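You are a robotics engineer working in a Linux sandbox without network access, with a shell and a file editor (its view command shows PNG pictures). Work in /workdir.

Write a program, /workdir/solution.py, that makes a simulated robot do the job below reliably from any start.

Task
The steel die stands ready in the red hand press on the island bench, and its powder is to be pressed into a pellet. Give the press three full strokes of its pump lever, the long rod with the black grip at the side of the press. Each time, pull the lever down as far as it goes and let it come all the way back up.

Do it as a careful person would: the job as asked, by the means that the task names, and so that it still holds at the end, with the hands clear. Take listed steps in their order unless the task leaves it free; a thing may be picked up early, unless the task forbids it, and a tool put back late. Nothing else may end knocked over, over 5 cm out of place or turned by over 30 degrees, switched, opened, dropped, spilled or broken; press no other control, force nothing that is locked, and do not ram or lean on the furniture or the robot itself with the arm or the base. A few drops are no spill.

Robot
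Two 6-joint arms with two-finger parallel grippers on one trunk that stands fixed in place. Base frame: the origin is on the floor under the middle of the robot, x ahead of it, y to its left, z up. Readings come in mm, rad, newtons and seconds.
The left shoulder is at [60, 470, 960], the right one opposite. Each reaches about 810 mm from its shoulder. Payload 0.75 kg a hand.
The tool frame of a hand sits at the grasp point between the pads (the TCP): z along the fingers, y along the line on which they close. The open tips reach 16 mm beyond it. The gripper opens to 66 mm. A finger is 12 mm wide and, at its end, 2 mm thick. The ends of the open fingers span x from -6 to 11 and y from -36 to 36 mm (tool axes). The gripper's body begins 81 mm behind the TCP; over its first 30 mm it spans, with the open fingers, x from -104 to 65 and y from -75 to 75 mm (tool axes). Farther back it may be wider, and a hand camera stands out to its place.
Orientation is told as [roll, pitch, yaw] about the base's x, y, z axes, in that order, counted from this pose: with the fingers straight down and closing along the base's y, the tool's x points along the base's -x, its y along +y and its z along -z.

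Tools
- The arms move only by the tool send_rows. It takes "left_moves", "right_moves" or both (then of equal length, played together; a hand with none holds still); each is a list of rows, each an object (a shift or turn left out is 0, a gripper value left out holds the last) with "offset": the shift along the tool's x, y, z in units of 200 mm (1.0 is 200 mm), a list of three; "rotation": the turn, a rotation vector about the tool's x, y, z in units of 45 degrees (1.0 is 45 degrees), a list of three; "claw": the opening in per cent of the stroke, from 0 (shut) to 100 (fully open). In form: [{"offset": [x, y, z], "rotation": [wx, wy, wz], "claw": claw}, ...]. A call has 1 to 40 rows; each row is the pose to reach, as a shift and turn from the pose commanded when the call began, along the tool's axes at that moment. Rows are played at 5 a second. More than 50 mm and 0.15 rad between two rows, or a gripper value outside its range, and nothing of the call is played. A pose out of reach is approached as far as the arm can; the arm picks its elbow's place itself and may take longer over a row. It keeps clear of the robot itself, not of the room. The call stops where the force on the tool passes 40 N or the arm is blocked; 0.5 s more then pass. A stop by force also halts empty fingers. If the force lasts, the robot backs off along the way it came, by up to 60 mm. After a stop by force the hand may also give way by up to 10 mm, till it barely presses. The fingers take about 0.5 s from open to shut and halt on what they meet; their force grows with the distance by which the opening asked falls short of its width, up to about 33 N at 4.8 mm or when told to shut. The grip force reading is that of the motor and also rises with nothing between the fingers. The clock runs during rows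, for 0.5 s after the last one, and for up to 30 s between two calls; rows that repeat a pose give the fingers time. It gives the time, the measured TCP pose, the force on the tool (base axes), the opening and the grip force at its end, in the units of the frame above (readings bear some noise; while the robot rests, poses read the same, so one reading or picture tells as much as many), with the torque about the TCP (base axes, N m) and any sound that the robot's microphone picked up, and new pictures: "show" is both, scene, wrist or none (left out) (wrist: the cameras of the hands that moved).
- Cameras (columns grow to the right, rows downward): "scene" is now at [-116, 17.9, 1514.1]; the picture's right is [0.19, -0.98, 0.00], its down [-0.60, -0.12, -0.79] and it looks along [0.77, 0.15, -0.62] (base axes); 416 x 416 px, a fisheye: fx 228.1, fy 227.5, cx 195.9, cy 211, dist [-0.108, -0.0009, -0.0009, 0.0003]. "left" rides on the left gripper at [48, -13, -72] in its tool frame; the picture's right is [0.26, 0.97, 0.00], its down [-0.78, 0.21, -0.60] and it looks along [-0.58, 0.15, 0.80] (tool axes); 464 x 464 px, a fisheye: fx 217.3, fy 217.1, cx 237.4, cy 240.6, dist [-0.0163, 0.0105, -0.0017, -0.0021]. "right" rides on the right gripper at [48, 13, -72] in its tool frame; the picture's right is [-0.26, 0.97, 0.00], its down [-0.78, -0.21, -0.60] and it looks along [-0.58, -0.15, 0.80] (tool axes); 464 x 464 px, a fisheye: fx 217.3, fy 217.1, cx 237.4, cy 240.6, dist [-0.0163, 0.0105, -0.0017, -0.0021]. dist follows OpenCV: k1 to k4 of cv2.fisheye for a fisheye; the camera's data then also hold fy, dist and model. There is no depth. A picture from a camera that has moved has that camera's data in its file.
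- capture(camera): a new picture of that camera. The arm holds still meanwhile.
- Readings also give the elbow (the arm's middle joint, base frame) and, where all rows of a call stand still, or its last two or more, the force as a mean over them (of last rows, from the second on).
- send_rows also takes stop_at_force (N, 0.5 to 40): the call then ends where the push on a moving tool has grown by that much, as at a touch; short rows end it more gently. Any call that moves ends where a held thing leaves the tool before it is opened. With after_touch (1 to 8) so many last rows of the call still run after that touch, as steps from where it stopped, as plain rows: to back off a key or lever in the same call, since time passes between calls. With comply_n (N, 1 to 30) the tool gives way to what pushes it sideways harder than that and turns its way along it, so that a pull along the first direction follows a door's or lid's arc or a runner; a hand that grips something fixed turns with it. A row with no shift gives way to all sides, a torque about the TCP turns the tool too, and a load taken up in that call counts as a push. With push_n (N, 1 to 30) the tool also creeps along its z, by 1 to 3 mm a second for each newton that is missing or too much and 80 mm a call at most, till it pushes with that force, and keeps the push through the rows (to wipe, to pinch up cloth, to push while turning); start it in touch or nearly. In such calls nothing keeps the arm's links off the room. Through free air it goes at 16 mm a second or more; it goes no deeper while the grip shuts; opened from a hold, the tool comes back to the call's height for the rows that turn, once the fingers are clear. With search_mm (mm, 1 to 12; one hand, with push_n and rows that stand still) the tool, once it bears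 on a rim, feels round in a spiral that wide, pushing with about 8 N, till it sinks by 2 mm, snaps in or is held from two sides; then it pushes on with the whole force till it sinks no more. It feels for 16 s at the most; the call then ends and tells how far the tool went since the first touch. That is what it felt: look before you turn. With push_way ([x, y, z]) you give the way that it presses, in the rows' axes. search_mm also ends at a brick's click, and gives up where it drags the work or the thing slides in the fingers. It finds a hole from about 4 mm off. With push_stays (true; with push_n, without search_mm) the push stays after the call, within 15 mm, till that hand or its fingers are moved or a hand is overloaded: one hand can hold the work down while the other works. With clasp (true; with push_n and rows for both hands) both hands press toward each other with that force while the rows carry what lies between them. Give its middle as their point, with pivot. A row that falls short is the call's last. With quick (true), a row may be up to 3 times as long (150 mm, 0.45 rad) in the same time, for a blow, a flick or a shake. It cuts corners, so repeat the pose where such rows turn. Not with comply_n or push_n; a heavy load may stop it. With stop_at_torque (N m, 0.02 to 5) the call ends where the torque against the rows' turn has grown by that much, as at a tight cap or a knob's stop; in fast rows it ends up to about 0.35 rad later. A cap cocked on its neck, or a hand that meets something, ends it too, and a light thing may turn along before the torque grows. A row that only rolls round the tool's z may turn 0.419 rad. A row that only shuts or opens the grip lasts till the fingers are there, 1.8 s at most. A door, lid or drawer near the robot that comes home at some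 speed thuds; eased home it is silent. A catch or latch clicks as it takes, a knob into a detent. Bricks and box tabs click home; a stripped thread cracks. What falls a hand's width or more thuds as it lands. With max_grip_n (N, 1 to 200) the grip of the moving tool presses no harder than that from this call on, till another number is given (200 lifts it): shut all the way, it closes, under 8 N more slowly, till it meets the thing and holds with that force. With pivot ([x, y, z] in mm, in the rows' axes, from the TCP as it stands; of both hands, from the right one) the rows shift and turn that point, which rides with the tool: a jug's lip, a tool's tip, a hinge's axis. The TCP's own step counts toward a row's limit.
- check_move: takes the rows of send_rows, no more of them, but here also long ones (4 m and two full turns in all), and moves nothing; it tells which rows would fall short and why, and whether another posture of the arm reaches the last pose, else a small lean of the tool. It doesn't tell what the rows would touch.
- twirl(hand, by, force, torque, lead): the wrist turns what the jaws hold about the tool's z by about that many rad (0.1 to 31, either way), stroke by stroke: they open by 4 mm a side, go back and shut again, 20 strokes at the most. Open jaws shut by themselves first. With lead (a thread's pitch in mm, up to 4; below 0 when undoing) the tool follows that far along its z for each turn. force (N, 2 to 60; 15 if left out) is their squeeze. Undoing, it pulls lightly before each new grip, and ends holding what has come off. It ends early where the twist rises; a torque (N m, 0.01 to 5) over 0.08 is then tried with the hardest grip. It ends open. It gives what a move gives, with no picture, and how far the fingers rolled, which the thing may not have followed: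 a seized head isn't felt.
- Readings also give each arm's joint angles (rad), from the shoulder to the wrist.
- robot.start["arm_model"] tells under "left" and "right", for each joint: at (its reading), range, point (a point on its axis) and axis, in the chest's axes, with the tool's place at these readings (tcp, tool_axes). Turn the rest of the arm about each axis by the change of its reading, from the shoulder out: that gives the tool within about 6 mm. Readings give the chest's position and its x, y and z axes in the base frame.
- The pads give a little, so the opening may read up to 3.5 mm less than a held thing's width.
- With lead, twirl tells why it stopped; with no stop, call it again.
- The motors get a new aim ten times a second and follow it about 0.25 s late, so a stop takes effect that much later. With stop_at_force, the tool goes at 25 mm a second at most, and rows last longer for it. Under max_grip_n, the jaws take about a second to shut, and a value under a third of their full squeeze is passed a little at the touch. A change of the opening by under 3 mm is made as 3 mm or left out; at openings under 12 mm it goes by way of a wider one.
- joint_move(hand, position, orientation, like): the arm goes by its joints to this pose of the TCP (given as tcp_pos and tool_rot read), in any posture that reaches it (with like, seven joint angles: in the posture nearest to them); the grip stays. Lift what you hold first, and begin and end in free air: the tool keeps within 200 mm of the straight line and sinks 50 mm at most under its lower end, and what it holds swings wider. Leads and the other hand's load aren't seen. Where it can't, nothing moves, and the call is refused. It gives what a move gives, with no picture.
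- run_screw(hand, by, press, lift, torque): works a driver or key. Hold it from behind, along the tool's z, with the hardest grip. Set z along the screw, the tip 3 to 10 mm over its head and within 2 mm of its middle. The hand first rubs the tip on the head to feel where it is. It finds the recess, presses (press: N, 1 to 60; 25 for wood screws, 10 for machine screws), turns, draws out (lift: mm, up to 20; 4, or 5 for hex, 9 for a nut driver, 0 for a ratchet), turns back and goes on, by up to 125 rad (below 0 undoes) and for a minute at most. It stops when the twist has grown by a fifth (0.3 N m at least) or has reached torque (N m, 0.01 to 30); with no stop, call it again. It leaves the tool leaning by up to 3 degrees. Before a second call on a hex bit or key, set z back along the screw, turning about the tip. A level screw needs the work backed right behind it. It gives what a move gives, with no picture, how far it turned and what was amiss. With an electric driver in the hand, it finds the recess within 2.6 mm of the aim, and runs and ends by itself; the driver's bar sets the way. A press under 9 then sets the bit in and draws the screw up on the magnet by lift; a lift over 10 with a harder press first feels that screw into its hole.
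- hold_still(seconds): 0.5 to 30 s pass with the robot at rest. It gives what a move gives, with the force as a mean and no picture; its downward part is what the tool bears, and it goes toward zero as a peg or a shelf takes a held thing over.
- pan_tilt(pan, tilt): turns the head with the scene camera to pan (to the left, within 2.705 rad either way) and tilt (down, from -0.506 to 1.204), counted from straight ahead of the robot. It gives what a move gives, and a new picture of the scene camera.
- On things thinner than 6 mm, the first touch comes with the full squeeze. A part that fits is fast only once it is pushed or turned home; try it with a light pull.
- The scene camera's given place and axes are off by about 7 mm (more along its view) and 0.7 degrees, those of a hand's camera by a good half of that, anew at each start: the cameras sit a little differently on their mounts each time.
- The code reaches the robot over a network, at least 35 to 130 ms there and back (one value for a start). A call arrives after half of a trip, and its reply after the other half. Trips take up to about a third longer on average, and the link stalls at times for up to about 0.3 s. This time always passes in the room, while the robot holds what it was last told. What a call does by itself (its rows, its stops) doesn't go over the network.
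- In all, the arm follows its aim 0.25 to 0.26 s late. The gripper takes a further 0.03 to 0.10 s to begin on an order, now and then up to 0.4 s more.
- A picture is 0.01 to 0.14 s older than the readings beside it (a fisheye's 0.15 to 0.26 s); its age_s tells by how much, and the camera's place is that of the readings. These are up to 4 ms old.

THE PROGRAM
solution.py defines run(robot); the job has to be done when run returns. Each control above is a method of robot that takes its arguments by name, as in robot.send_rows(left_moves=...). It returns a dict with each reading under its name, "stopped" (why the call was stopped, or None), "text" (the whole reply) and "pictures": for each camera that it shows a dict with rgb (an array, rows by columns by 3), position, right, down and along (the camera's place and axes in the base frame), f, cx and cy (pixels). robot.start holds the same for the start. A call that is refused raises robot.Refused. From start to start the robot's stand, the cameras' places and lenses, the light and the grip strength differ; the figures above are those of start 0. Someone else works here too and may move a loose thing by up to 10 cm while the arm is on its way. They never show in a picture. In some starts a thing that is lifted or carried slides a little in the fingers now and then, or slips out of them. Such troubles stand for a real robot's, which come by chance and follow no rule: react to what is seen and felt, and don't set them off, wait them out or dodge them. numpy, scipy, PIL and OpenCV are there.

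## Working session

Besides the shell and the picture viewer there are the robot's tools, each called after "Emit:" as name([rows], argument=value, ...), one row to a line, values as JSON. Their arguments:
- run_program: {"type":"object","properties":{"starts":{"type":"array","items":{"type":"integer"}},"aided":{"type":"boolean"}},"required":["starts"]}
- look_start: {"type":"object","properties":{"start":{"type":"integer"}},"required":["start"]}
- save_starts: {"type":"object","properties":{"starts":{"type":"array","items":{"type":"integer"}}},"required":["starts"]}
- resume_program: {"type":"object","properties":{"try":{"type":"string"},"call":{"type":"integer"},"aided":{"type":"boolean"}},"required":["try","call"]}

Start 0 reads:
clock: 0.0
left_tcp_pos: [300.5, 470.0, 1158.1]
left_tool_rot: [0.001, 0.005, 0.002]
left_force: [-0.4, 0.8, 1.2]
left_torque: [-0.02, 0.03, 0.03]
left_grip_width: 66.0
left_finger_force: 0.0
left_joint angles: [0.002, -0.337, 0.0, 1.585, -0.002, 1.899, 0.002]
left_elbow: [17.0, 469.9, 1262.8]
right_tcp_pos: [300.4, -470.0, 1158.2]
right_tool_rot: [0.003, 0.007, 0.002]
right_force: [-0.1, 0.2, 0.2]
right_torque: [-0.04, 0.07, 0.01]
right_grip_width: 66.0
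right_finger_force: 0.1
right_joint angles: [-0.002, -0.335, 0.0, 1.585, 0.003, 1.901, -0.003]
right_elbow: [17.0, -469.8, 1263.0]
chest position: [-0.0, -0.2, 960.0]
chest axes: [[1.0, 0.0, 0.0], [0.0, 1.0, 0.0], [0.0, 0.0, 1.0]]
head pan, tilt: [0.194, 0.665]
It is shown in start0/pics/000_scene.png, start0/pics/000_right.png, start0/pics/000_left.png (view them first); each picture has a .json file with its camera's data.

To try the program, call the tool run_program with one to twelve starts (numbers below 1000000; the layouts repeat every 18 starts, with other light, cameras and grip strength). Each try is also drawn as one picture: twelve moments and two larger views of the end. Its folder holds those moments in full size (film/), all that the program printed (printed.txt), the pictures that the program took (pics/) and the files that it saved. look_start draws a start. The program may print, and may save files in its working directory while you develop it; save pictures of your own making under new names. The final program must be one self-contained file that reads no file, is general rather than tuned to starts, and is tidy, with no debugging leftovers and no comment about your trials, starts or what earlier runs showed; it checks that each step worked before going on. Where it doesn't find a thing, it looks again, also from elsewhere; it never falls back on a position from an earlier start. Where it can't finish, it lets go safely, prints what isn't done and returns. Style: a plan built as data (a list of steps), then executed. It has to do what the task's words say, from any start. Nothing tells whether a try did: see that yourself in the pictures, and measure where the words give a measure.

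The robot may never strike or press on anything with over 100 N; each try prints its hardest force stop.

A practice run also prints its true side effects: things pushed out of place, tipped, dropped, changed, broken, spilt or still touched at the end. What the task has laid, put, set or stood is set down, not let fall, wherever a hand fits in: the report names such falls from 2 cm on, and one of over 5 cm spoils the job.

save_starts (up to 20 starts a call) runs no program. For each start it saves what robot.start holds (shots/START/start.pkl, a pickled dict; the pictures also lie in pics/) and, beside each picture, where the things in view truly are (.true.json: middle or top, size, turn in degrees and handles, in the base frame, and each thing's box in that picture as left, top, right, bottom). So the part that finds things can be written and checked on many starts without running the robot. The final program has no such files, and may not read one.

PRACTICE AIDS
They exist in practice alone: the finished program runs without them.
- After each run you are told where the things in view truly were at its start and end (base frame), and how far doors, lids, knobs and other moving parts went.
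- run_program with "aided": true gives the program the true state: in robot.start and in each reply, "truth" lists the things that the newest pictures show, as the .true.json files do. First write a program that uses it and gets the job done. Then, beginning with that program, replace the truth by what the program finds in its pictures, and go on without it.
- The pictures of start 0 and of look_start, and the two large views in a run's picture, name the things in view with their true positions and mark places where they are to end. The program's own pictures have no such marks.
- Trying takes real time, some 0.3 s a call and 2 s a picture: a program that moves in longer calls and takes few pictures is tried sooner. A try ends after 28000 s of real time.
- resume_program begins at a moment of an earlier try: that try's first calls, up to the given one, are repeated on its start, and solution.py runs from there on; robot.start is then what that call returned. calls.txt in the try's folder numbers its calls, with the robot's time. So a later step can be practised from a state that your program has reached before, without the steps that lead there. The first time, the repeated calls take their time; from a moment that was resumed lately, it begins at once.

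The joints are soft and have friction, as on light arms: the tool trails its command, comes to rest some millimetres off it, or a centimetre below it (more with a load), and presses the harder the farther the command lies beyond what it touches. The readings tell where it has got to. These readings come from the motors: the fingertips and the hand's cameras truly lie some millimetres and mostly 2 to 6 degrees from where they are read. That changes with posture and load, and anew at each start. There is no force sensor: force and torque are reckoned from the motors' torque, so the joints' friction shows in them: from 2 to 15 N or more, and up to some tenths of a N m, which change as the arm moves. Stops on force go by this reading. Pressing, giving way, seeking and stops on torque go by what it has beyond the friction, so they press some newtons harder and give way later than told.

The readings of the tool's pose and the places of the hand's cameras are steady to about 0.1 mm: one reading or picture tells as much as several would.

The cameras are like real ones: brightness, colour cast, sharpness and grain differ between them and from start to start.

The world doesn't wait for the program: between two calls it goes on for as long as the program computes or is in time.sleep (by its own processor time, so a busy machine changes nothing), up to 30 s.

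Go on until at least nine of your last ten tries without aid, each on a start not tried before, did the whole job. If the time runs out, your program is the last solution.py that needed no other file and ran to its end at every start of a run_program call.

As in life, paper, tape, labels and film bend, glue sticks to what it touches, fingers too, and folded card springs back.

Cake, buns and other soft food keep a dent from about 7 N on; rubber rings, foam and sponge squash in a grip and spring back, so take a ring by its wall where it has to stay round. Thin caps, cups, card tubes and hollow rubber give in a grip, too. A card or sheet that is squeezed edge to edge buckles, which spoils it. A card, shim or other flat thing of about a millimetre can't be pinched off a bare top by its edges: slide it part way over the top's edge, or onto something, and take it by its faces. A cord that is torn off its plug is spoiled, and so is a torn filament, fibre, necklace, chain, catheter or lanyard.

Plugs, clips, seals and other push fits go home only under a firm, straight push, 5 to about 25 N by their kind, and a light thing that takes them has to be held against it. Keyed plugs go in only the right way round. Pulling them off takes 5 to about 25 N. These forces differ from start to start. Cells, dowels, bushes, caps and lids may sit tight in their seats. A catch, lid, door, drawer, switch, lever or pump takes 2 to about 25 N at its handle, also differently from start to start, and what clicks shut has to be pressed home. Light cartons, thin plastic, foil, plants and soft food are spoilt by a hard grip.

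```bash
cd /workdir; ls -laR . | head -50; cat start0/pics/*.json; nproc; python3 -V
```

```text
.:
total 16
drwxr-xr-x  4 agent agent 4096 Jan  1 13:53 .
drwxr-xr-x 22 root  root  4096 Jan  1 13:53 ..
drwxr-xr-x  2 agent agent 4096 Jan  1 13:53 pics
drwxr-xr-x  3 agent agent 4096 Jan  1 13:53 start0

./pics:
total 8
drwxr-xr-x 2 agent agent 4096 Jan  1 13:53 .
drwxr-xr-x 4 agent agent 4096 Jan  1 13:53 ..

./start0:
total 12
drwxr-xr-x 3 agent agent 4096 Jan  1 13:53 .
drwxr-xr-x 4 agent agent 4096 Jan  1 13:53 ..
drwxr-xr-x 2 agent agent 4096 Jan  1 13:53 pics

./start0/pics:
total 756
drwxr-xr-x 2 agent agent   4096 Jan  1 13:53 .
drwxr-xr-x 3 agent agent   4096 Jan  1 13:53 ..
-rw-r--r-- 1 agent agent    273 Jan  1  1970 000_left.json
-rw-r--r-- 1 agent agent 271120 Jan  1  1970 000_left.png
-rw-r--r-- 1 agent agent    274 Jan  1  1970 000_right.json
-rw-r--r-- 1 agent agent 242749 Jan  1  1970 000_right.png
-rw-r--r-- 1 agent agent    273 Jan  1  1970 000_scene.json
-rw-r--r-- 1 agent agent 230908 Jan  1  1970 000_scene.png
{"position": [252.1, 456.7, 1230.7], "right": [-0.2588, 0.9659, 0.0022], "down": [0.7779, 0.2071, 0.5932], "along": [0.5726, 0.1552, -0.805], "f": 217.3, "cx": 237.4, "cy": 240.6, "fy": 217.1, "dist": [-0.0163, 0.0105, -0.0017, -0.0021], "model": "fisheye", "age_s": 0.208}{"position": [252.0, -456.9, 1231.7], "right": [0.2524, 0.9676, 0.0011], "down": [0.7795, -0.204, 0.5923], "along": [0.5734, -0.1486, -0.8057], "f": 217.3, "cx": 237.4, "cy": 240.6, "fy": 217.1, "dist": [-0.0163, 0.0105, -0.0017, -0.0021], "model": "fisheye", "age_s": 0.23}{"position": [-116.0, 17.9, 1514.1], "right": [0.1934, -0.9811, 0.0], "down": [-0.6049, -0.1192, -0.7874], "along": [0.7725, 0.1522, -0.6165], "f": 228.1, "cx": 195.9, "cy": 211.0, "fy": 227.5, "dist": [-0.108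, -0.0009, -0.0009, 0.0003], "model": "fisheye", "age_s": 0.198}2
Python 3.13.15
```

View /workdir/start0/pics/000_scene.png

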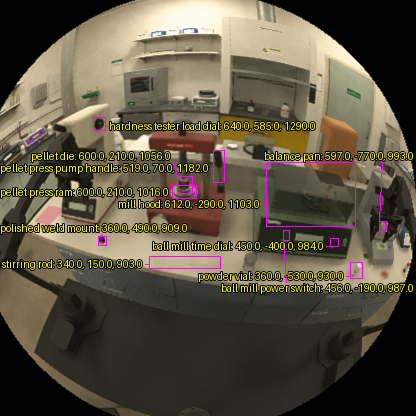

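View /workdir/start0/pics/000_left.png

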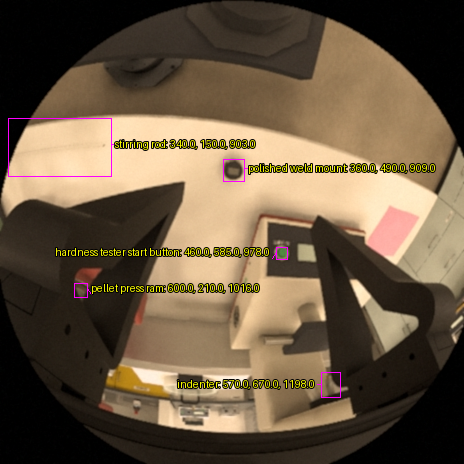

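View /workdir/start0/pics/000_right.png

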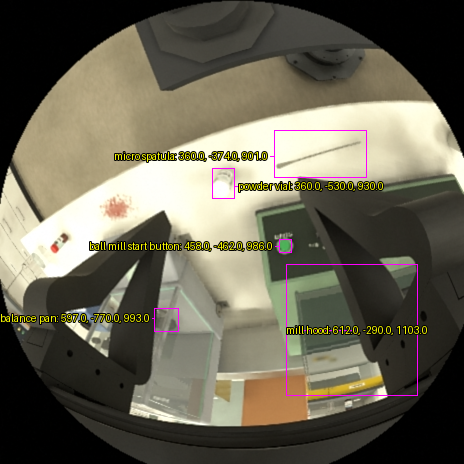

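Emit:
save_starts(starts=[0,1,2,3,4,5,6,7,8,9,10,11,12,13,14,15,16,17])

```text
shots/0: start.pkl, pics/000_scene.true.json, pics/000_right.true.json, pics/000_left.true.json
shots/1: start.pkl, pics/000_scene.true.json, pics/000_right.true.json, pics/000_left.true.json
shots/2: start.pkl, pics/000_scene.true.json, pics/000_right.true.json, pics/000_left.true.json
shots/3: start.pkl, pics/000_scene.true.json, pics/000_right.true.json, pics/000_left.true.json
shots/4: start.pkl, pics/000_scene.true.json, pics/000_right.true.json, pics/000_left.true.json
shots/5: start.pkl, pics/000_scene.true.json, pics/000_right.true.json, pics/000_left.true.json
shots/6: start.pkl, pics/000_scene.true.json, pics/000_right.true.json, pics/000_left.true.json
shots/7: start.pkl, pics/000_scene.true.json, pics/000_right.true.json, pics/000_left.true.json
shots/8: start.pkl, pics/000_scene.true.json, pics/000_right.true.json, pics/000_left.true.json
shots/9: start.pkl, pics/000_scene.true.json, pics/000_right.true.json, pics/000_left.true.json
shots/10: start.pkl, pics/000_scene.true.json, pics/000_right.true.json, pics/000_left.true.json
shots/11: start.pkl, pics/000_scene.true.json, pics/000_right.true.json, pics/000_left.true.json
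shots/12: start.pkl, pics/000_scene.true.json, pics/000_right.true.json, pics/000_left.true.json
shots/13: start.pkl, pics/000_scene.true.json, pics/000_right.true.json, pics/000_left.true.json
shots/14: start.pkl, pics/000_scene.true.json, pics/000_right.true.json, pics/000_left.true.json
shots/15: start.pkl, pics/000_scene.true.json, pics/000_right.true.json, pics/000_left.true.json
shots/16: start.pkl, pics/000_scene.true.json, pics/000_right.true.json, pics/000_left.true.json
shots/17: start.pkl, pics/000_scene.true.json, pics/000_right.true.json, pics/000_left.true.json
```

Emit:
look_start(start=1)

```text
clock: 0.0
left_tcp_pos: [300.3, 470.1, 1158.2]
left_tool_rot: [-0.002, 0.007, 0.0]
left_force: [-0.3, -0.3, 0.1]
left_torque: [-0.01, -0.05, -0.01]
left_grip_width: 66.0
left_finger_force: 0.2
left_joint angles: [-0.002, -0.337, 0.0, 1.585, 0.002, 1.901, -0.002]
left_elbow: [16.9, 470.0, 1263.0]
right_tcp_pos: [300.6, -470.2, 1158.6]
right_tool_rot: [-0.002, 0.005, 0.0]
right_force: [0.6, 0.1, -0.1]
right_torque: [-0.01, 0.08, 0.0]
right_grip_width: 66.0
right_finger_force: 0.0
right_joint angles: [0.002, -0.337, 0.0, 1.583, -0.002, 1.901, 0.0]
right_elbow: [17.1, -470.0, 1263.0]
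chest position: [0.1, -0.2, 960.1]
chest axes: [[1.0, 0.0, 0.0], [0.0, 1.0, 0.0], [0.0, 0.0, 1.0]]
head pan, tilt: [-0.112, 0.916]
pictures: runs/002_start1/pics/000_scene.png, runs/002_start1/pics/000_right.png, runs/002_start1/pics/000_left.png
```

```bash
cd /workdir; cat shots/0/pics/000_scene.true.json; echo; python3 -c "
import pickle,json
d=pickle.load(open('shots/0/start.pkl','rb'))
for k,v in d.items():
    if k=='pictures':
        for c,p in v.items(): print(c,{a:(b if a!='rgb' else b.shape) for a,b in p.items()})
    else: print(k,v)
for s in range(18):
    t=json.load(open(f'shots/{s}/pics/000_scene.true.json'))
    d=pickle.load(open(f'shots/{s}/start.pkl','rb'))
    print(s,[ (x) for x in (t if isinstance(t,list) else t.get('things',t)) if 'pellet' in str(x)])
"; ls shots/0/pics
```

```text
{"time_s": 0.0, "things": [{"name": "pellet press pump handle", "centre": [519.0, 70.0, 1182.0], "handles": [[465.0, 70.0, 1233.0]], "moves": "turns", "axis": [0.0, -1.0, 0.0], "pivot": [675.0, 70.0, 1035.0], "now": -0.0, "shut_open": [0.0, 30.0], "box": [213, 150, 224, 182]}, {"name": "ball mill start button", "centre": [458.0, -462.0, 986.0], "handles": [[455.0, -462.0, 988.0]], "moves": "slides", "axis": [0.86, 0.0, -0.51], "now": -0.0, "shut_open": [0.0, 3.0]}, {"name": "ball mill time dial", "centre": [450.0, -400.0, 984.0], "handles": [[448.0, -400.0, 985.0]], "moves": "turns", "axis": [0.86, 0.0, -0.51], "pivot": [459.0, -400.0, 978.0], "now": -0.0, "shut_open": [0.0, 100.0], "box": [330, 238, 338, 246]}, {"name": "powder vial", "centre": [360.0, -530.0, 930.0], "size": [27.0, 26.0, 60.0], "yaw": -90.0, "tilt": 0, "foot_top_z": [900.0, 960.0], "box": [350, 262, 362, 278]}, {"name": "polished weld mount", "centre": [360.0, 490.0, 909.0], "size": [30.0, 29.0, 18.0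], "yaw": -90.0, "tilt": 0, "foot_top_z": [900.0, 918.0], "box": [98, 236, 106, 245]}, {"name": "hardness tester start button", "centre": [460.0, 585.0, 978.0], "handles": [[457.0, 585.0, 980.0]], "moves": "slides", "axis": [0.8, 0.0, -0.6], "now": -0.0, "shut_open": [0.0, 3.0]}, {"name": "micro spatula", "centre": [360.0, -374.0, 901.0], "size": [148.0, 8.0, 3.0], "yaw": -84.0, "tilt": 0, "foot_top_z": [900.0, 903.0]}, {"name": "indenter", "centre": [570.0, 670.0, 1198.0], "moves": "slides", "axis": [0.0, 0.0, -1.0], "now": 0.0, "shut_open": [0.0, 62.0]}, {"name": "mill hood", "centre": [612.0, -290.0, 1103.0], "handles": [[473.0, -290.0, 1100.0]], "moves": "turns", "axis": [0.0, 1.0, 0.0], "pivot": [722.0, -290.0, 1040.0], "now": -0.0, "shut_open": [0.0, 80.0], "box": [266, 162, 355, 226]}, {"name": "ball mill power switch", "centre": [456.0, -190.0, 987.0], "handles": [[447.0, -190.0, 978.0]], "moves": "turns", "axis": [0.0, 1.0, 0.0], "pivot": [458.0, -190.0, 986.0], "now": -7.0, "shut_open": [-7.0, 7.0], "box": [283, 230, 289, 240]}, {"name": "hardness tester load dial", "centre": [640.0, 585.0, 1290.0], "handles": [[640.0, 583.0, 1290.0]], "moves": "turns", "axis": [0.0, 1.0, 0.0], "pivot": [640.0, 595.0, 1290.0], "now": -0.0, "shut_open": [0.0, 120.0], "box": [93, 117, 105, 130]}, {"name": "stirring rod", "centre": [340.0, 150.0, 903.0], "size": [250.0, 7.0, 7.0], "yaw": -88.0, "tilt": 0, "foot_top_z": [900.0, 907.0], "box": [149, 256, 220, 268]}, {"name": "pellet die", "centre": [600.0, 210.0, 1056.0], "size": [54.0, 54.0, 70.0], "yaw": 90.0, "tilt": 0, "foot_top_z": [1021.0, 1091.0], "box": [177, 176, 192, 193]}, {"name": "pellet press ram", "centre": [600.0, 210.0, 1016.0], "moves": "slides", "axis": [0.0, 0.0, 1.0], "now": -0.0, "shut_open": [0.0, 12.0], "box":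 [172, 185, 196, 198]}, {"name": "balance pan", "centre": [597.0, -770.0, 993.0], "size": [90.0, 90.0, 16.0], "yaw": -90.0, "tilt": 0, "foot_top_z": [985.0, 1001.0], "box": [379, 221, 386, 231]}]}
stopped None
text clock: 0.0
left_tcp_pos: [300.5, 470.0, 1158.1]
left_tool_rot: [0.001, 0.005, 0.002]
left_force: [-0.4, 0.8, 1.2]
left_torque: [-0.02, 0.03, 0.03]
left_grip_width: 66.0
left_finger_force: 0.0
left_joint angles: [0.002, -0.337, 0.0, 1.585, -0.002, 1.899, 0.002]
left_elbow: [17.0, 469.9, 1262.8]
right_tcp_pos: [300.4, -470.0, 1158.2]
right_tool_rot: [0.003, 0.007, 0.002]
right_force: [-0.1, 0.2, 0.2]
right_torque: [-0.04, 0.07, 0.01]
right_grip_width: 66.0
right_finger_force: 0.1
right_joint angles: [-0.002, -0.335, 0.0, 1.585, 0.003, 1.901, -0.003]
right_elbow: [17.0, -469.8, 1263.0]
chest position: [-0.0, -0.2, 960.0]
chest axes: [[1.0, 0.0, 0.0], [0.0, 1.0, 0.0], [0.0, 0.0, 1.0]]
head pan, tilt: [0.194, 0.665]
clock 0.0
left_tcp_pos [300.5, 470.0, 1158.1]
left_tool_rot [0.001, 0.005, 0.002]
left_force [-0.4, 0.8, 1.2]
left_torque [-0.02, 0.03, 0.03]
left_grip_width 66.0
left_finger_force 0.0
left_joint angles [0.002, -0.337, 0.0, 1.585, -0.002, 1.899, 0.002]
left_elbow [17.0, 469.9, 1262.8]
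right_tcp_pos [300.4, -470.0, 1158.2]
right_tool_rot [0.003, 0.007, 0.002]
right_force [-0.1, 0.2, 0.2]
right_torque [-0.04, 0.07, 0.01]
right_grip_width 66.0
right_finger_force 0.1
right_joint angles [-0.002, -0.335, 0.0, 1.585, 0.003, 1.901, -0.003]
right_elbow [17.0, -469.8, 1263.0]
chest position [-0.0, -0.2, 960.0]
chest axes [[1.0, 0.0, 0.0], [0.0, 1.0, 0.0], [0.0, 0.0, 1.0]]
head pan, tilt [0.194, 0.665]
scene {'position': array([-116. ,   17.9, 1514.1]), 'right': array([ 0.1934, -0.9811,  0.    ]), 'down': array([-0.6049, -0.1192, -0.7874]), 'along': array([ 0.7725,  0.1522, -0.6165]), 'f': 228.1, 'cx': 195.9, 'cy': 211.0, 'fy': 227.5, 'dist': array([-0.108 , -0.0009, -0.0009,  0.0003]), 'model': 'fisheye', 'age_s': 0.198, 'rgb': (416, 416, 3)}
right {'position': array([ 252. , -456.9, 1231.7]), 'right': array([0.2524, 0.9676, 0.0011]), 'down': array([ 0.7795, -0.204 ,  0.5923]), 'along': array([ 0.5734, -0.1486, -0.8057]), 'f': 217.3, 'cx': 237.4, 'cy': 240.6, 'fy': 217.1, 'dist': array([-0.0163,  0.0105, -0.0017, -0.0021]), 'model': 'fisheye', 'age_s': 0.23, 'rgb': (464, 464, 3)}
left {'position': array([ 252.1,  456.7, 1230.7]), 'right': array([-0.2588,  0.9659,  0.0022]), 'down': array([0.7779, 0.2071, 0.5932]), 'along': array([ 0.5726,  0.1552, -0.805 ]), 'f': 217.3, 'cx': 237.4, 'cy': 240.6, 'fy': 217.1, 'dist': array([-0.0163,  0.0105, -0.0017, -0.0021]), 'model': 'fisheye', 'age_s': 0.208, 'rgb': (464, 464, 3)}
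arm_model {'left': {'at': [0.00175, -0.33632, 0.0, 1.58493, -0.0014, 1.89979, 0.00192], 'range': [[-3.05433, 3.05433], [-1.81514, 1.22173], [0.0, 0.0], [0.03491, 3.10669], [-3.05433, 3.05433], [-1.8326, 2.19911], [-3.05433, 3.05433]], 'point': [[60.0, 470.0, -48.1], [60.0, 470.0, 0.0], [60.0, 470.0, 0.0], [17.2, 470.1, 302.8], [206.9, 469.7, 366.2], [301.7, 469.6, 397.9], [301.0, 469.7, 293.1]], 'axis': [[0.0, 0.0, -1.0], [0.0018, 1.0, 0.0], [0.0, 0.0, 0.0], [0.0018, 1.0, 0.0], [-0.9485, 0.0017, -0.3168], [0.0013, 1.0, 0.0013], [0.0067, -0.0013, 1.0]], 'slides': [False, False, False, False, False, False, False], 'tcp': [300.5, 469.8, 198.1], 'tool_axes': [[-1.0, -0.0013, 0.0059], [-0.0013, 1.0, 0.0013], [-0.0059, 0.0013, -1.0]]}, 'right': {'at': [-0.00209, -0.33598, 0.0, 1.58406, 0.00314, 1.90049, -0.00367], 'range': [[-3.05433, 3.05433], [-1.81514, 1.22173], [0.0, 0.0], [0.03491, 3.10669], [-3.05433, 3.05433], [-1.8326, 2.19911], [-3.05433, 3.05433]], 'point': [[60.0, -470.0, -48.0], [60.0, -470.0, 0.0], [60.0, -470.0, 0.0], [17.3, -469.9, 302.9], [207.0, -470.3, 366.3], [301.8, -470.5, 398.0], [301.1, -470.2, 293.2]], 'axis': [[0.0, 0.0, 1.0], [0.0022, 1.0, 0.0], [0.0, 0.0, 0.0], [0.0022, 1.0, 0.0], [0.9484, -0.0021, 0.3171], [0.0012, 1.0, 0.003], [-0.007, 0.003, -1.0]], 'slides': [False, False, False, False, False, False, False], 'tcp': [300.5, -469.9, 198.2], 'tool_axes': [[-1.0, -0.0018, 0.0062], [-0.0018, 1.0, 0.003], [-0.0062, 0.003, -1.0]]}}
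0 [{'name': 'pellet press pump handle', 'centre': [519.0, 70.0, 1182.0], 'handles': [[465.0, 70.0, 1233.0]], 'moves': 'turns', 'axis': [0.0, -1.0, 0.0], 'pivot': [675.0, 70.0, 1035.0], 'now': -0.0, 'shut_open': [0.0, 30.0], 'box': [213, 150, 224, 182]}, {'name': 'pellet die', 'centre': [600.0, 210.0, 1056.0], 'size': [54.0, 54.0, 70.0], 'yaw': 90.0, 'tilt': 0, 'foot_top_z': [1021.0, 1091.0], 'box': [177, 176, 192, 193]}, {'name': 'pellet press ram', 'centre': [600.0, 210.0, 1016.0], 'moves': 'slides', 'axis': [0.0, 0.0, 1.0], 'now': -0.0, 'shut_open': [0.0, 12.0], 'box': [172, 185, 196, 198]}]
1 [{'name': 'pellet press pump handle', 'centre': [569.0, 20.0, 1182.0], 'handles': [[515.0, 20.0, 1233.0]], 'moves': 'turns', 'axis': [0.0, -1.0, 0.0], 'pivot': [725.0, 20.0, 1035.0], 'now': -0.0, 'shut_open': [0.0, 30.0], 'box': [157, 84, 172, 119]}]
2 [{'name': 'pellet press pump handle', 'centre': [619.0, 20.0, 1182.0], 'handles': [[565.0, 20.0, 1233.0]], 'moves': 'turns', 'axis': [0.0, -1.0, 0.0], 'pivot': [775.0, 20.0, 1035.0], 'now': -0.0, 'shut_open': [0.0, 30.0], 'box': [95, 200, 109, 232]}]
3 [{'name': 'pellet press pump handle', 'centre': [519.0, 70.0, 1182.0], 'handles': [[465.0, 70.0, 1233.0]], 'moves': 'turns', 'axis': [0.0, -1.0, 0.0], 'pivot': [675.0, 70.0, 1035.0], 'now': -0.0, 'shut_open': [0.0, 30.0], 'box': [253, 126, 265, 160]}, {'name': 'pellet die', 'centre': [600.0, 210.0, 1056.0], 'size': [54.0, 54.0, 70.0], 'yaw': 90.0, 'tilt': 0, 'foot_top_z': [1021.0, 1091.0], 'box': [213, 149, 227, 165]}, {'name': 'pellet press ram', 'centre': [600.0, 210.0, 1016.0], 'moves': 'slides', 'axis': [0.0, 0.0, 1.0], 'now': -0.0, 'shut_open': [0.0, 12.0], 'box': [209, 157, 232, 171]}, {'name': 'pellet press release valve', 'centre': [456.0, 138.0, 945.0], 'handles': [[453.0, 126.0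, 945.0]], 'moves': 'turns', 'axis': [-1.0, 0.0, 0.0], 'pivot': [480.0, 150.0, 945.0], 'now': -0.0, 'shut_open': [0.0, 90.0], 'box': [219, 199, 234, 208]}]
4 [{'name': 'pellet press pump handle', 'centre': [569.0, 20.0, 1182.0], 'handles': [[515.0, 20.0, 1233.0]], 'moves': 'turns', 'axis': [0.0, -1.0, 0.0], 'pivot': [725.0, 20.0, 1035.0], 'now': -0.0, 'shut_open': [0.0, 30.0], 'box': [245, 117, 260, 151]}]
5 [{'name': 'pellet press pump handle', 'centre': [619.0, 20.0, 1182.0], 'handles': [[565.0, 20.0, 1233.0]], 'moves': 'turns', 'axis': [0.0, -1.0, 0.0], 'pivot': [775.0, 20.0, 1035.0], 'now': -0.0, 'shut_open': [0.0, 30.0], 'box': [168, 224, 177, 254]}]
6 [{'name': 'pellet press pump handle', 'centre': [519.0, 70.0, 1182.0], 'handles': [[465.0, 70.0, 1233.0]], 'moves': 'turns', 'axis': [0.0, -1.0, 0.0], 'pivot': [675.0, 70.0, 1035.0], 'now': -0.0, 'shut_open': [0.0, 30.0], 'box': [173, 129, 189, 162]}, {'name': 'pellet die', 'centre': [600.0, 210.0, 1056.0], 'size': [54.0, 54.0, 70.0], 'yaw': 90.0, 'tilt': 0, 'foot_top_z': [1021.0, 1091.0], 'box': [142, 160, 158, 177]}, {'name': 'pellet press ram', 'centre': [600.0, 210.0, 1016.0], 'moves': 'slides', 'axis': [0.0, 0.0, 1.0], 'now': -0.0, 'shut_open': [0.0, 12.0], 'box': [139, 168, 161, 183]}, {'name': 'pellet press release valve', 'centre': [456.0, 138.0, 945.0], 'handles': [[453.0, 126.0, 945.0]], 'moves': 'turns', 'axis': [-1.0, 0.0, 0.0], 'pivot': [480.0, 150.0, 945.0], 'now': -0.0, 'shut_open': [0.0, 90.0], 'box': [157, 208, 171, 215]}]
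7 [{'name': 'pellet press pump handle', 'centre': [569.0, 20.0, 1182.0], 'handles': [[515.0, 20.0, 1233.0]], 'moves': 'turns', 'axis': [0.0, -1.0, 0.0], 'pivot': [725.0, 20.0, 1035.0], 'now': -0.0, 'shut_open': [0.0, 30.0], 'box': [194, 172, 203, 204]}]
8 [{'name': 'pellet press pump handle', 'centre': [619.0, 20.0, 1182.0], 'handles': [[565.0, 20.0, 1233.0]], 'moves': 'turns', 'axis': [0.0, -1.0, 0.0], 'pivot': [775.0, 20.0, 1035.0], 'now': -0.0, 'shut_open': [0.0, 30.0], 'box': [155, 158, 167, 191]}]
9 [{'name': 'pellet press pump handle', 'centre': [519.0, 70.0, 1182.0], 'handles': [[465.0, 70.0, 1233.0]], 'moves': 'turns', 'axis': [0.0, -1.0, 0.0], 'pivot': [675.0, 70.0, 1035.0], 'now': -0.0, 'shut_open': [0.0, 30.0], 'box': [250, 202, 259, 234]}, {'name': 'pellet die', 'centre': [600.0, 210.0, 1056.0], 'size': [54.0, 54.0, 70.0], 'yaw': 90.0, 'tilt': 0, 'foot_top_z': [1021.0, 1091.0], 'box': [210, 226, 224, 243]}, {'name': 'pellet press ram', 'centre': [600.0, 210.0, 1016.0], 'moves': 'slides', 'axis': [0.0, 0.0, 1.0], 'now': -0.0, 'shut_open': [0.0, 12.0], 'box': [206, 234, 229, 249]}, {'name': 'pellet press release valve', 'centre': [456.0, 138.0, 945.0], 'handles': [[453.0, 126.0, 945.0]], 'moves': 'turns', 'axis': [-1.0, 0.0, 0.0], 'pivot': [480.0, 150.0, 945.0], 'now': -0.0, 'shut_open': [0.0, 90.0], 'box': [218, 275, 232, 286]}]
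10 [{'name': 'pellet press pump handle', 'centre': [569.0, 20.0, 1182.0], 'handles': [[515.0, 20.0, 1233.0]], 'moves': 'turns', 'axis': [0.0, -1.0, 0.0], 'pivot': [725.0, 20.0, 1035.0], 'now': -0.0, 'shut_open': [0.0, 30.0], 'box': [263, 274, 273, 301]}]
11 [{'name': 'pellet press pump handle', 'centre': [619.0, 20.0, 1182.0], 'handles': [[565.0, 20.0, 1233.0]], 'moves': 'turns', 'axis': [0.0, -1.0, 0.0], 'pivot': [775.0, 20.0, 1035.0], 'now': -0.0, 'shut_open': [0.0, 30.0], 'box': [245, 102, 261, 137]}]
12 [{'name': 'pellet press pump handle', 'centre': [569.0, 20.0, 1182.0], 'handles': [[515.0, 20.0, 1233.0]], 'moves': 'turns', 'axis': [0.0, -1.0, 0.0], 'pivot': [725.0, 20.0, 1035.0], 'now': -0.0, 'shut_open': [0.0, 30.0], 'box': [99, 219, 114, 248]}]
13 [{'name': 'pellet press pump handle', 'centre': [619.0, 20.0, 1182.0], 'handles': [[565.0, 20.0, 1233.0]], 'moves': 'turns', 'axis': [0.0, -1.0, 0.0], 'pivot': [775.0, 20.0, 1035.0], 'now': -0.0, 'shut_open': [0.0, 30.0], 'box': [140, 146, 154, 178]}]
14 [{'name': 'pellet press pump handle', 'centre': [569.0, 20.0, 1182.0], 'handles': [[515.0, 20.0, 1233.0]], 'moves': 'turns', 'axis': [0.0, -1.0, 0.0], 'pivot': [725.0, 20.0, 1035.0], 'now': -0.0, 'shut_open': [0.0, 30.0], 'box': [225, 130, 236, 164]}]
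15 [{'name': 'pellet press pump handle', 'centre': [619.0, 20.0, 1182.0], 'handles': [[565.0, 20.0, 1233.0]], 'moves': 'turns', 'axis': [0.0, -1.0, 0.0], 'pivot': [775.0, 20.0, 1035.0], 'now': -0.0, 'shut_open': [0.0, 30.0], 'box': [257, 164, 269, 198]}]
16 [{'name': 'pellet press pump handle', 'centre': [569.0, 20.0, 1182.0], 'handles': [[515.0, 20.0, 1233.0]], 'moves': 'turns', 'axis': [0.0, -1.0, 0.0], 'pivot': [725.0, 20.0, 1035.0], 'now': -0.0, 'shut_open': [0.0, 30.0], 'box': [287, 191, 300, 222]}]
17 [{'name': 'pellet press pump handle', 'centre': [619.0, 20.0, 1182.0], 'handles': [[565.0, 20.0, 1233.0]], 'moves': 'turns', 'axis': [0.0, -1.0, 0.0], 'pivot': [775.0, 20.0, 1035.0], 'now': -0.0, 'shut_open': [0.0, 30.0], 'box': [137, 105, 154, 139]}]
000_left.json
000_left.png
000_left.true.json
000_right.json
000_right.png
000_right.true.json
000_scene.json
000_scene.png
000_scene.true.json
```

```bash
cd /workdir; mkdir -p dev; python3 -c "
import pickle,numpy as np,cv2
ims=[]
for s in range(18):
    d=pickle.load(open(f'shots/{s}/start.pkl','rb'))
    im=np.ascontiguousarray(d['pictures']['scene']['rgb'][:,:,::-1]).copy()
    cv2.putText(im,str(s),(5,25),0,0.8,(255,255,255),2)
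    ims.append(im)
for k in range(2):
    g=np.vstack([np.hstack(ims[k*9+r*3:k*9+r*3+3]) for r in range(3)])
    cv2.imwrite(f'dev/grid{k}.png',g)
"
```

```text
(no output)
```

View /workdir/dev/grid0.png

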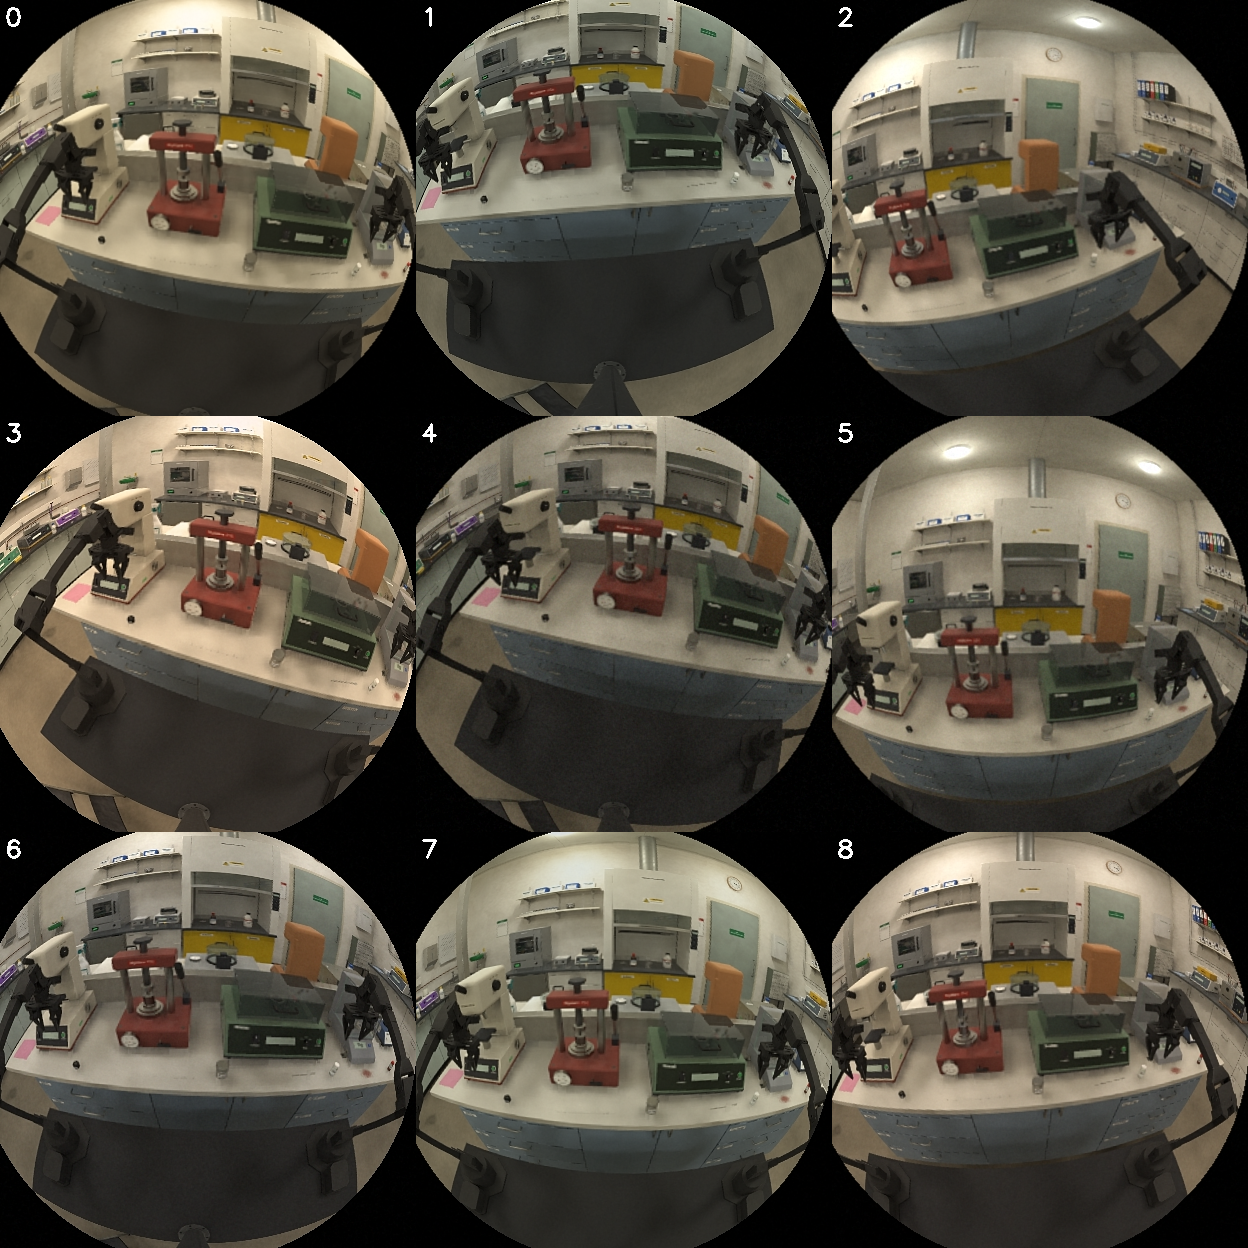

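View /workdir/dev/grid1.png

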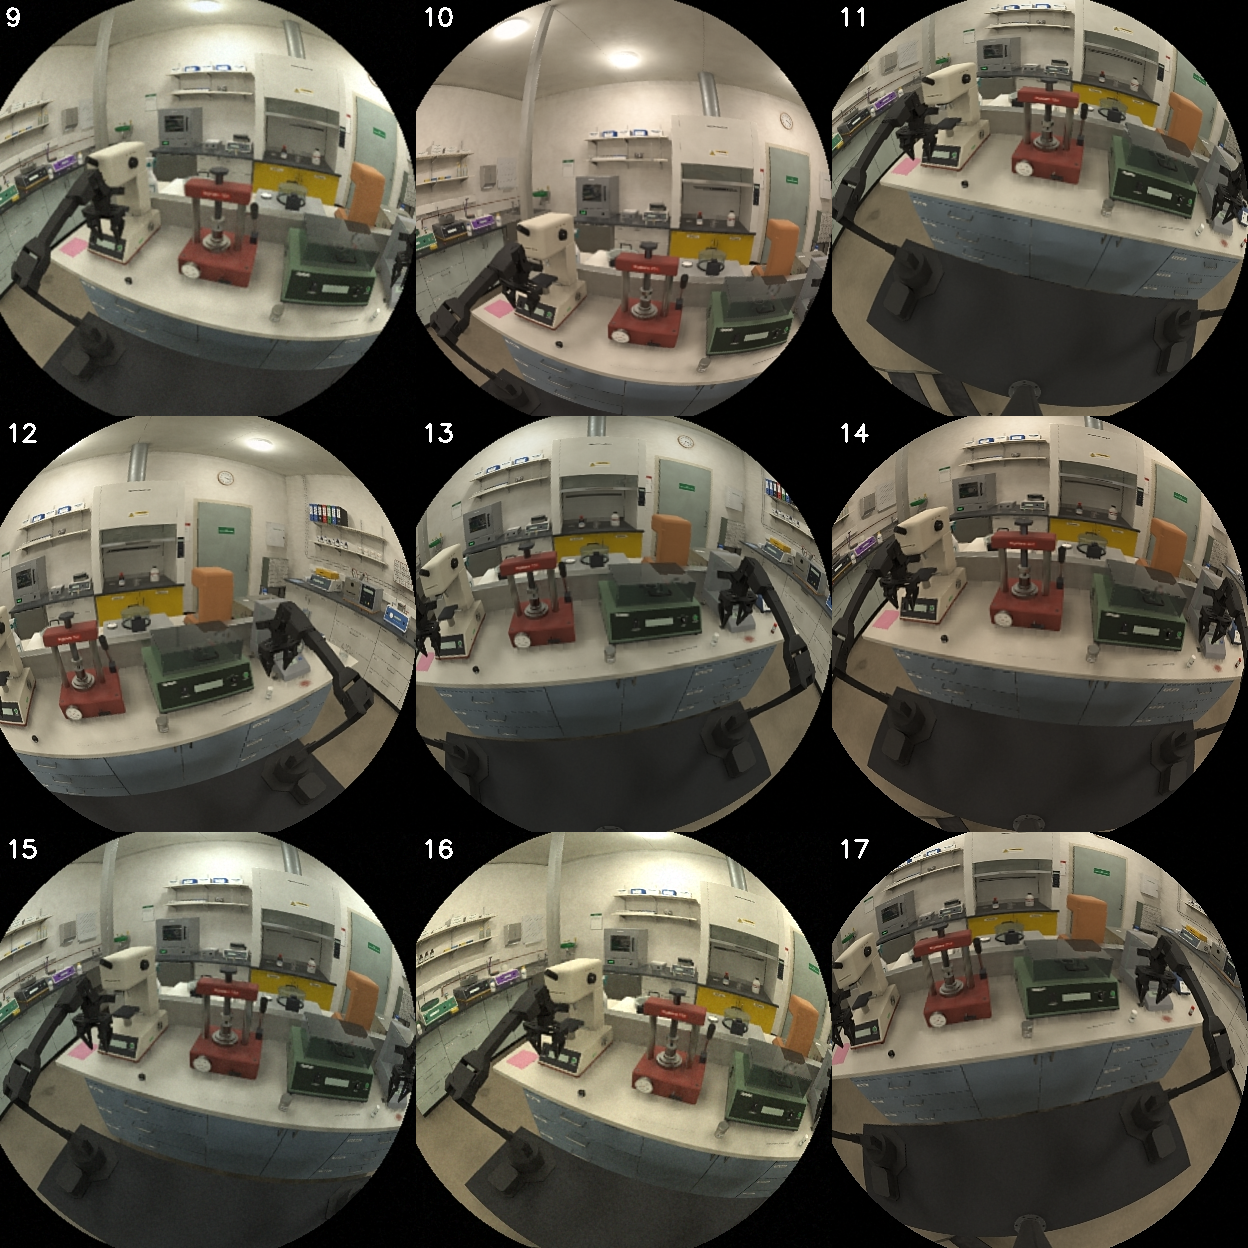

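```bash
cd /workdir; python3 -c "
import pickle,numpy as np,cv2,json
ims=[]
for s in [0,3,6,9,10,13]:
    d=pickle.load(open(f'shots/{s}/start.pkl','rb'))
    t=json.load(open(f'shots/{s}/pics/000_scene.true.json'))['things']
    b=[x for x in t if 'pump' in x['name']][0]['box']
    im=d['pictures']['scene']['rgb'][:,:,::-1]
    cx,cy=(b[0]+b[2])//2-25,(b[1]+b[3])//2+15
    c=im[cy-65:cy+65,cx-65:cx+65]
    ims.append(cv2.resize(c,None,fx=4,fy=4,interpolation=cv2.INTER_CUBIC))
cv2.imwrite('dev/zoom.png',np.vstack([np.hstack(ims[:3]),np.hstack(ims[3:])]))
for s in range(18):
    d=pickle.load(open(f'shots/{s}/start.pkl','rb'))
    print(s,d['head pan, tilt'],d['pictures']['scene']['position'],d['pictures']['scene']['f'],d['pictures']['left']['f'],d['pictures']['scene']['dist'],d['pictures']['left']['rgb'].shape)
for s in [0,1,2]:
  seen={}
  for c in ['scene','left','right']:
    for x in json.load(open(f'shots/{s}/pics/000_{c}.true.json'))['things']: seen[x['name']]=x
  for k,v in seen.items(): print(s,k,v['centre'],v.get('size'))
"
```

```text
0 [0.194, 0.665] [-116.    17.9 1514.1] 228.1 217.3 [-0.108  -0.0009 -0.0009  0.0003] (464, 464, 3)
1 [-0.112, 0.916] [-127.9   -8.9 1492.4] 228.1 217.3 [-0.108  -0.0009 -0.0009  0.0003] (464, 464, 3)
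2 [-0.387, 0.449] [-115.   -37.5 1535. ] 228.1 217.3 [-0.108  -0.0009 -0.0009  0.0003] (464, 464, 3)
3 [0.377, 0.789] [-126.2   32.  1503. ] 228.1 217.3 [-0.108  -0.0009 -0.0009  0.0003] (464, 464, 3)
4 [0.272, 0.801] [-124.    23.2 1501.9] 228.1 217.3 [-0.108  -0.0009 -0.0009  0.0003] (464, 464, 3)
5 [-0.079, 0.346] [-106.5   -7.9 1545.3] 228.1 217.3 [-0.108  -0.0009 -0.0009  0.0003] (464, 464, 3)
6 [0.044, 0.757] [-118.6    3.9 1505.8] 228.1 217.3 [-0.108  -0.0009 -0.0009  0.0003] (464, 464, 3)
7 [0.052, 0.562] [-110.7    5.  1523.8] 228.1 217.3 [-0.108  -0.0009 -0.0009  0.0003] (464, 464, 3)
8 [-0.122, 0.621] [-113.4  -11.5 1518.2] 228.1 217.3 [-0.108  -0.0009 -0.0009  0.0003] (464, 464, 3)
9 [0.344, 0.483] [-114.2   33.2 1531.5] 228.1 217.3 [-0.108  -0.0009 -0.0009  0.0003] (464, 464, 3)
10 [0.353, 0.178] [-112.2   34.9 1562.3] 228.1 217.3 [-0.108  -0.0009 -0.0009  0.0003] (464, 464, 3)
11 [0.271, 0.824] [-125.    22.8 1500. ] 228.1 217.3 [-0.108  -0.0009 -0.0009  0.0003] (464, 464, 3)
12 [-0.368, 0.408] [-113.7  -36.1 1539. ] 228.1 217.3 [-0.108  -0.0009 -0.0009  0.0003] (464, 464, 3)
13 [-0.182, 0.653] [-115.4  -16.9 1515.2] 228.1 217.3 [-0.108  -0.0009 -0.0009  0.0003] (464, 464, 3)
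14 [0.171, 0.735] [-118.7   15.3 1507.7] 228.1 217.3 [-0.108  -0.0009 -0.0009  0.0003] (464, 464, 3)
15 [0.316, 0.579] [-116.    29.7 1522.1] 228.1 217.3 [-0.108  -0.0009 -0.0009  0.0003] (464, 464, 3)
16 [0.459, 0.541] [-120.    43.  1525.9] 228.1 217.3 [-0.108  -0.0009 -0.0009  0.0003] (464, 464, 3)
17 [-0.19, 0.824] [-123.5  -16.1 1499.9] 228.1 217.3 [-0.108  -0.0009 -0.0009  0.0003] (464, 464, 3)
0 pellet press pump handle [519.0, 70.0, 1182.0] None
0 ball mill start button [458.0, -462.0, 986.0] None
0 ball mill time dial [450.0, -400.0, 984.0] None
0 powder vial [360.0, -530.0, 930.0] [27.0, 26.0, 60.0]
0 polished weld mount [360.0, 490.0, 909.0] [30.0, 29.0, 18.0]
0 hardness tester start button [460.0, 585.0, 978.0] None
0 micro spatula [360.0, -374.0, 901.0] [148.0, 8.0, 3.0]
0 indenter [570.0, 670.0, 1198.0] None
0 mill hood [612.0, -290.0, 1103.0] None
0 ball mill power switch [456.0, -190.0, 987.0] None
0 hardness tester load dial [640.0, 585.0, 1290.0] None
0 stirring rod [340.0, 150.0, 903.0] [250.0, 7.0, 7.0]
0 pellet die [600.0, 210.0, 1056.0] [54.0, 54.0, 70.0]
0 pellet press ram [600.0, 210.0, 1016.0] None
0 balance pan [597.0, -770.0, 993.0] [90.0, 90.0, 16.0]
1 pellet press pump handle [569.0, 20.0, 1182.0] None
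1 ball mill time dial [500.0, -450.0, 984.0] None
1 polished weld mount [410.0, 440.0, 909.0] [30.0, 29.0, 18.0]
1 ball mill start button [508.0, -512.0, 986.0] None
1 powder vial [410.0, -580.0, 930.0] [27.0, 26.0, 60.0]
1 hardness tester start button [510.0, 535.0, 978.0] None
1 micro spatula [410.0, -424.0, 901.0] [148.0, 8.0, 3.0]
1 indenter [620.0, 620.0, 1198.0] None
1 hardness tester power switch [507.0, 708.0, 979.0] None
1 mill hood [662.0, -340.0, 1103.0] None
1 hardness tester load dial [690.0, 535.0, 1290.0] None
1 milling jar [410.0, -120.0, 929.0] [44.0, 44.0, 58.0]
2 pellet press pump handle [619.0, 20.0, 1182.0] None
2 polished weld mount [460.0, 440.0, 909.0] [30.0, 29.0, 18.0]
2 powder vial [460.0, -580.0, 930.0] [27.0, 26.0, 60.0]
2 ball mill time dial [550.0, -450.0, 984.0] None
2 micro spatula [460.0, -424.0, 901.0] [148.0, 8.0, 3.0]
2 ball mill start button [558.0, -512.0, 986.0] None
2 hardness tester start button [560.0, 535.0, 978.0] None
2 hardness tester power switch [557.0, 708.0, 979.0] None
2 indenter [670.0, 620.0, 1198.0] None
2 mill hood [712.0, -340.0, 1103.0] None
```

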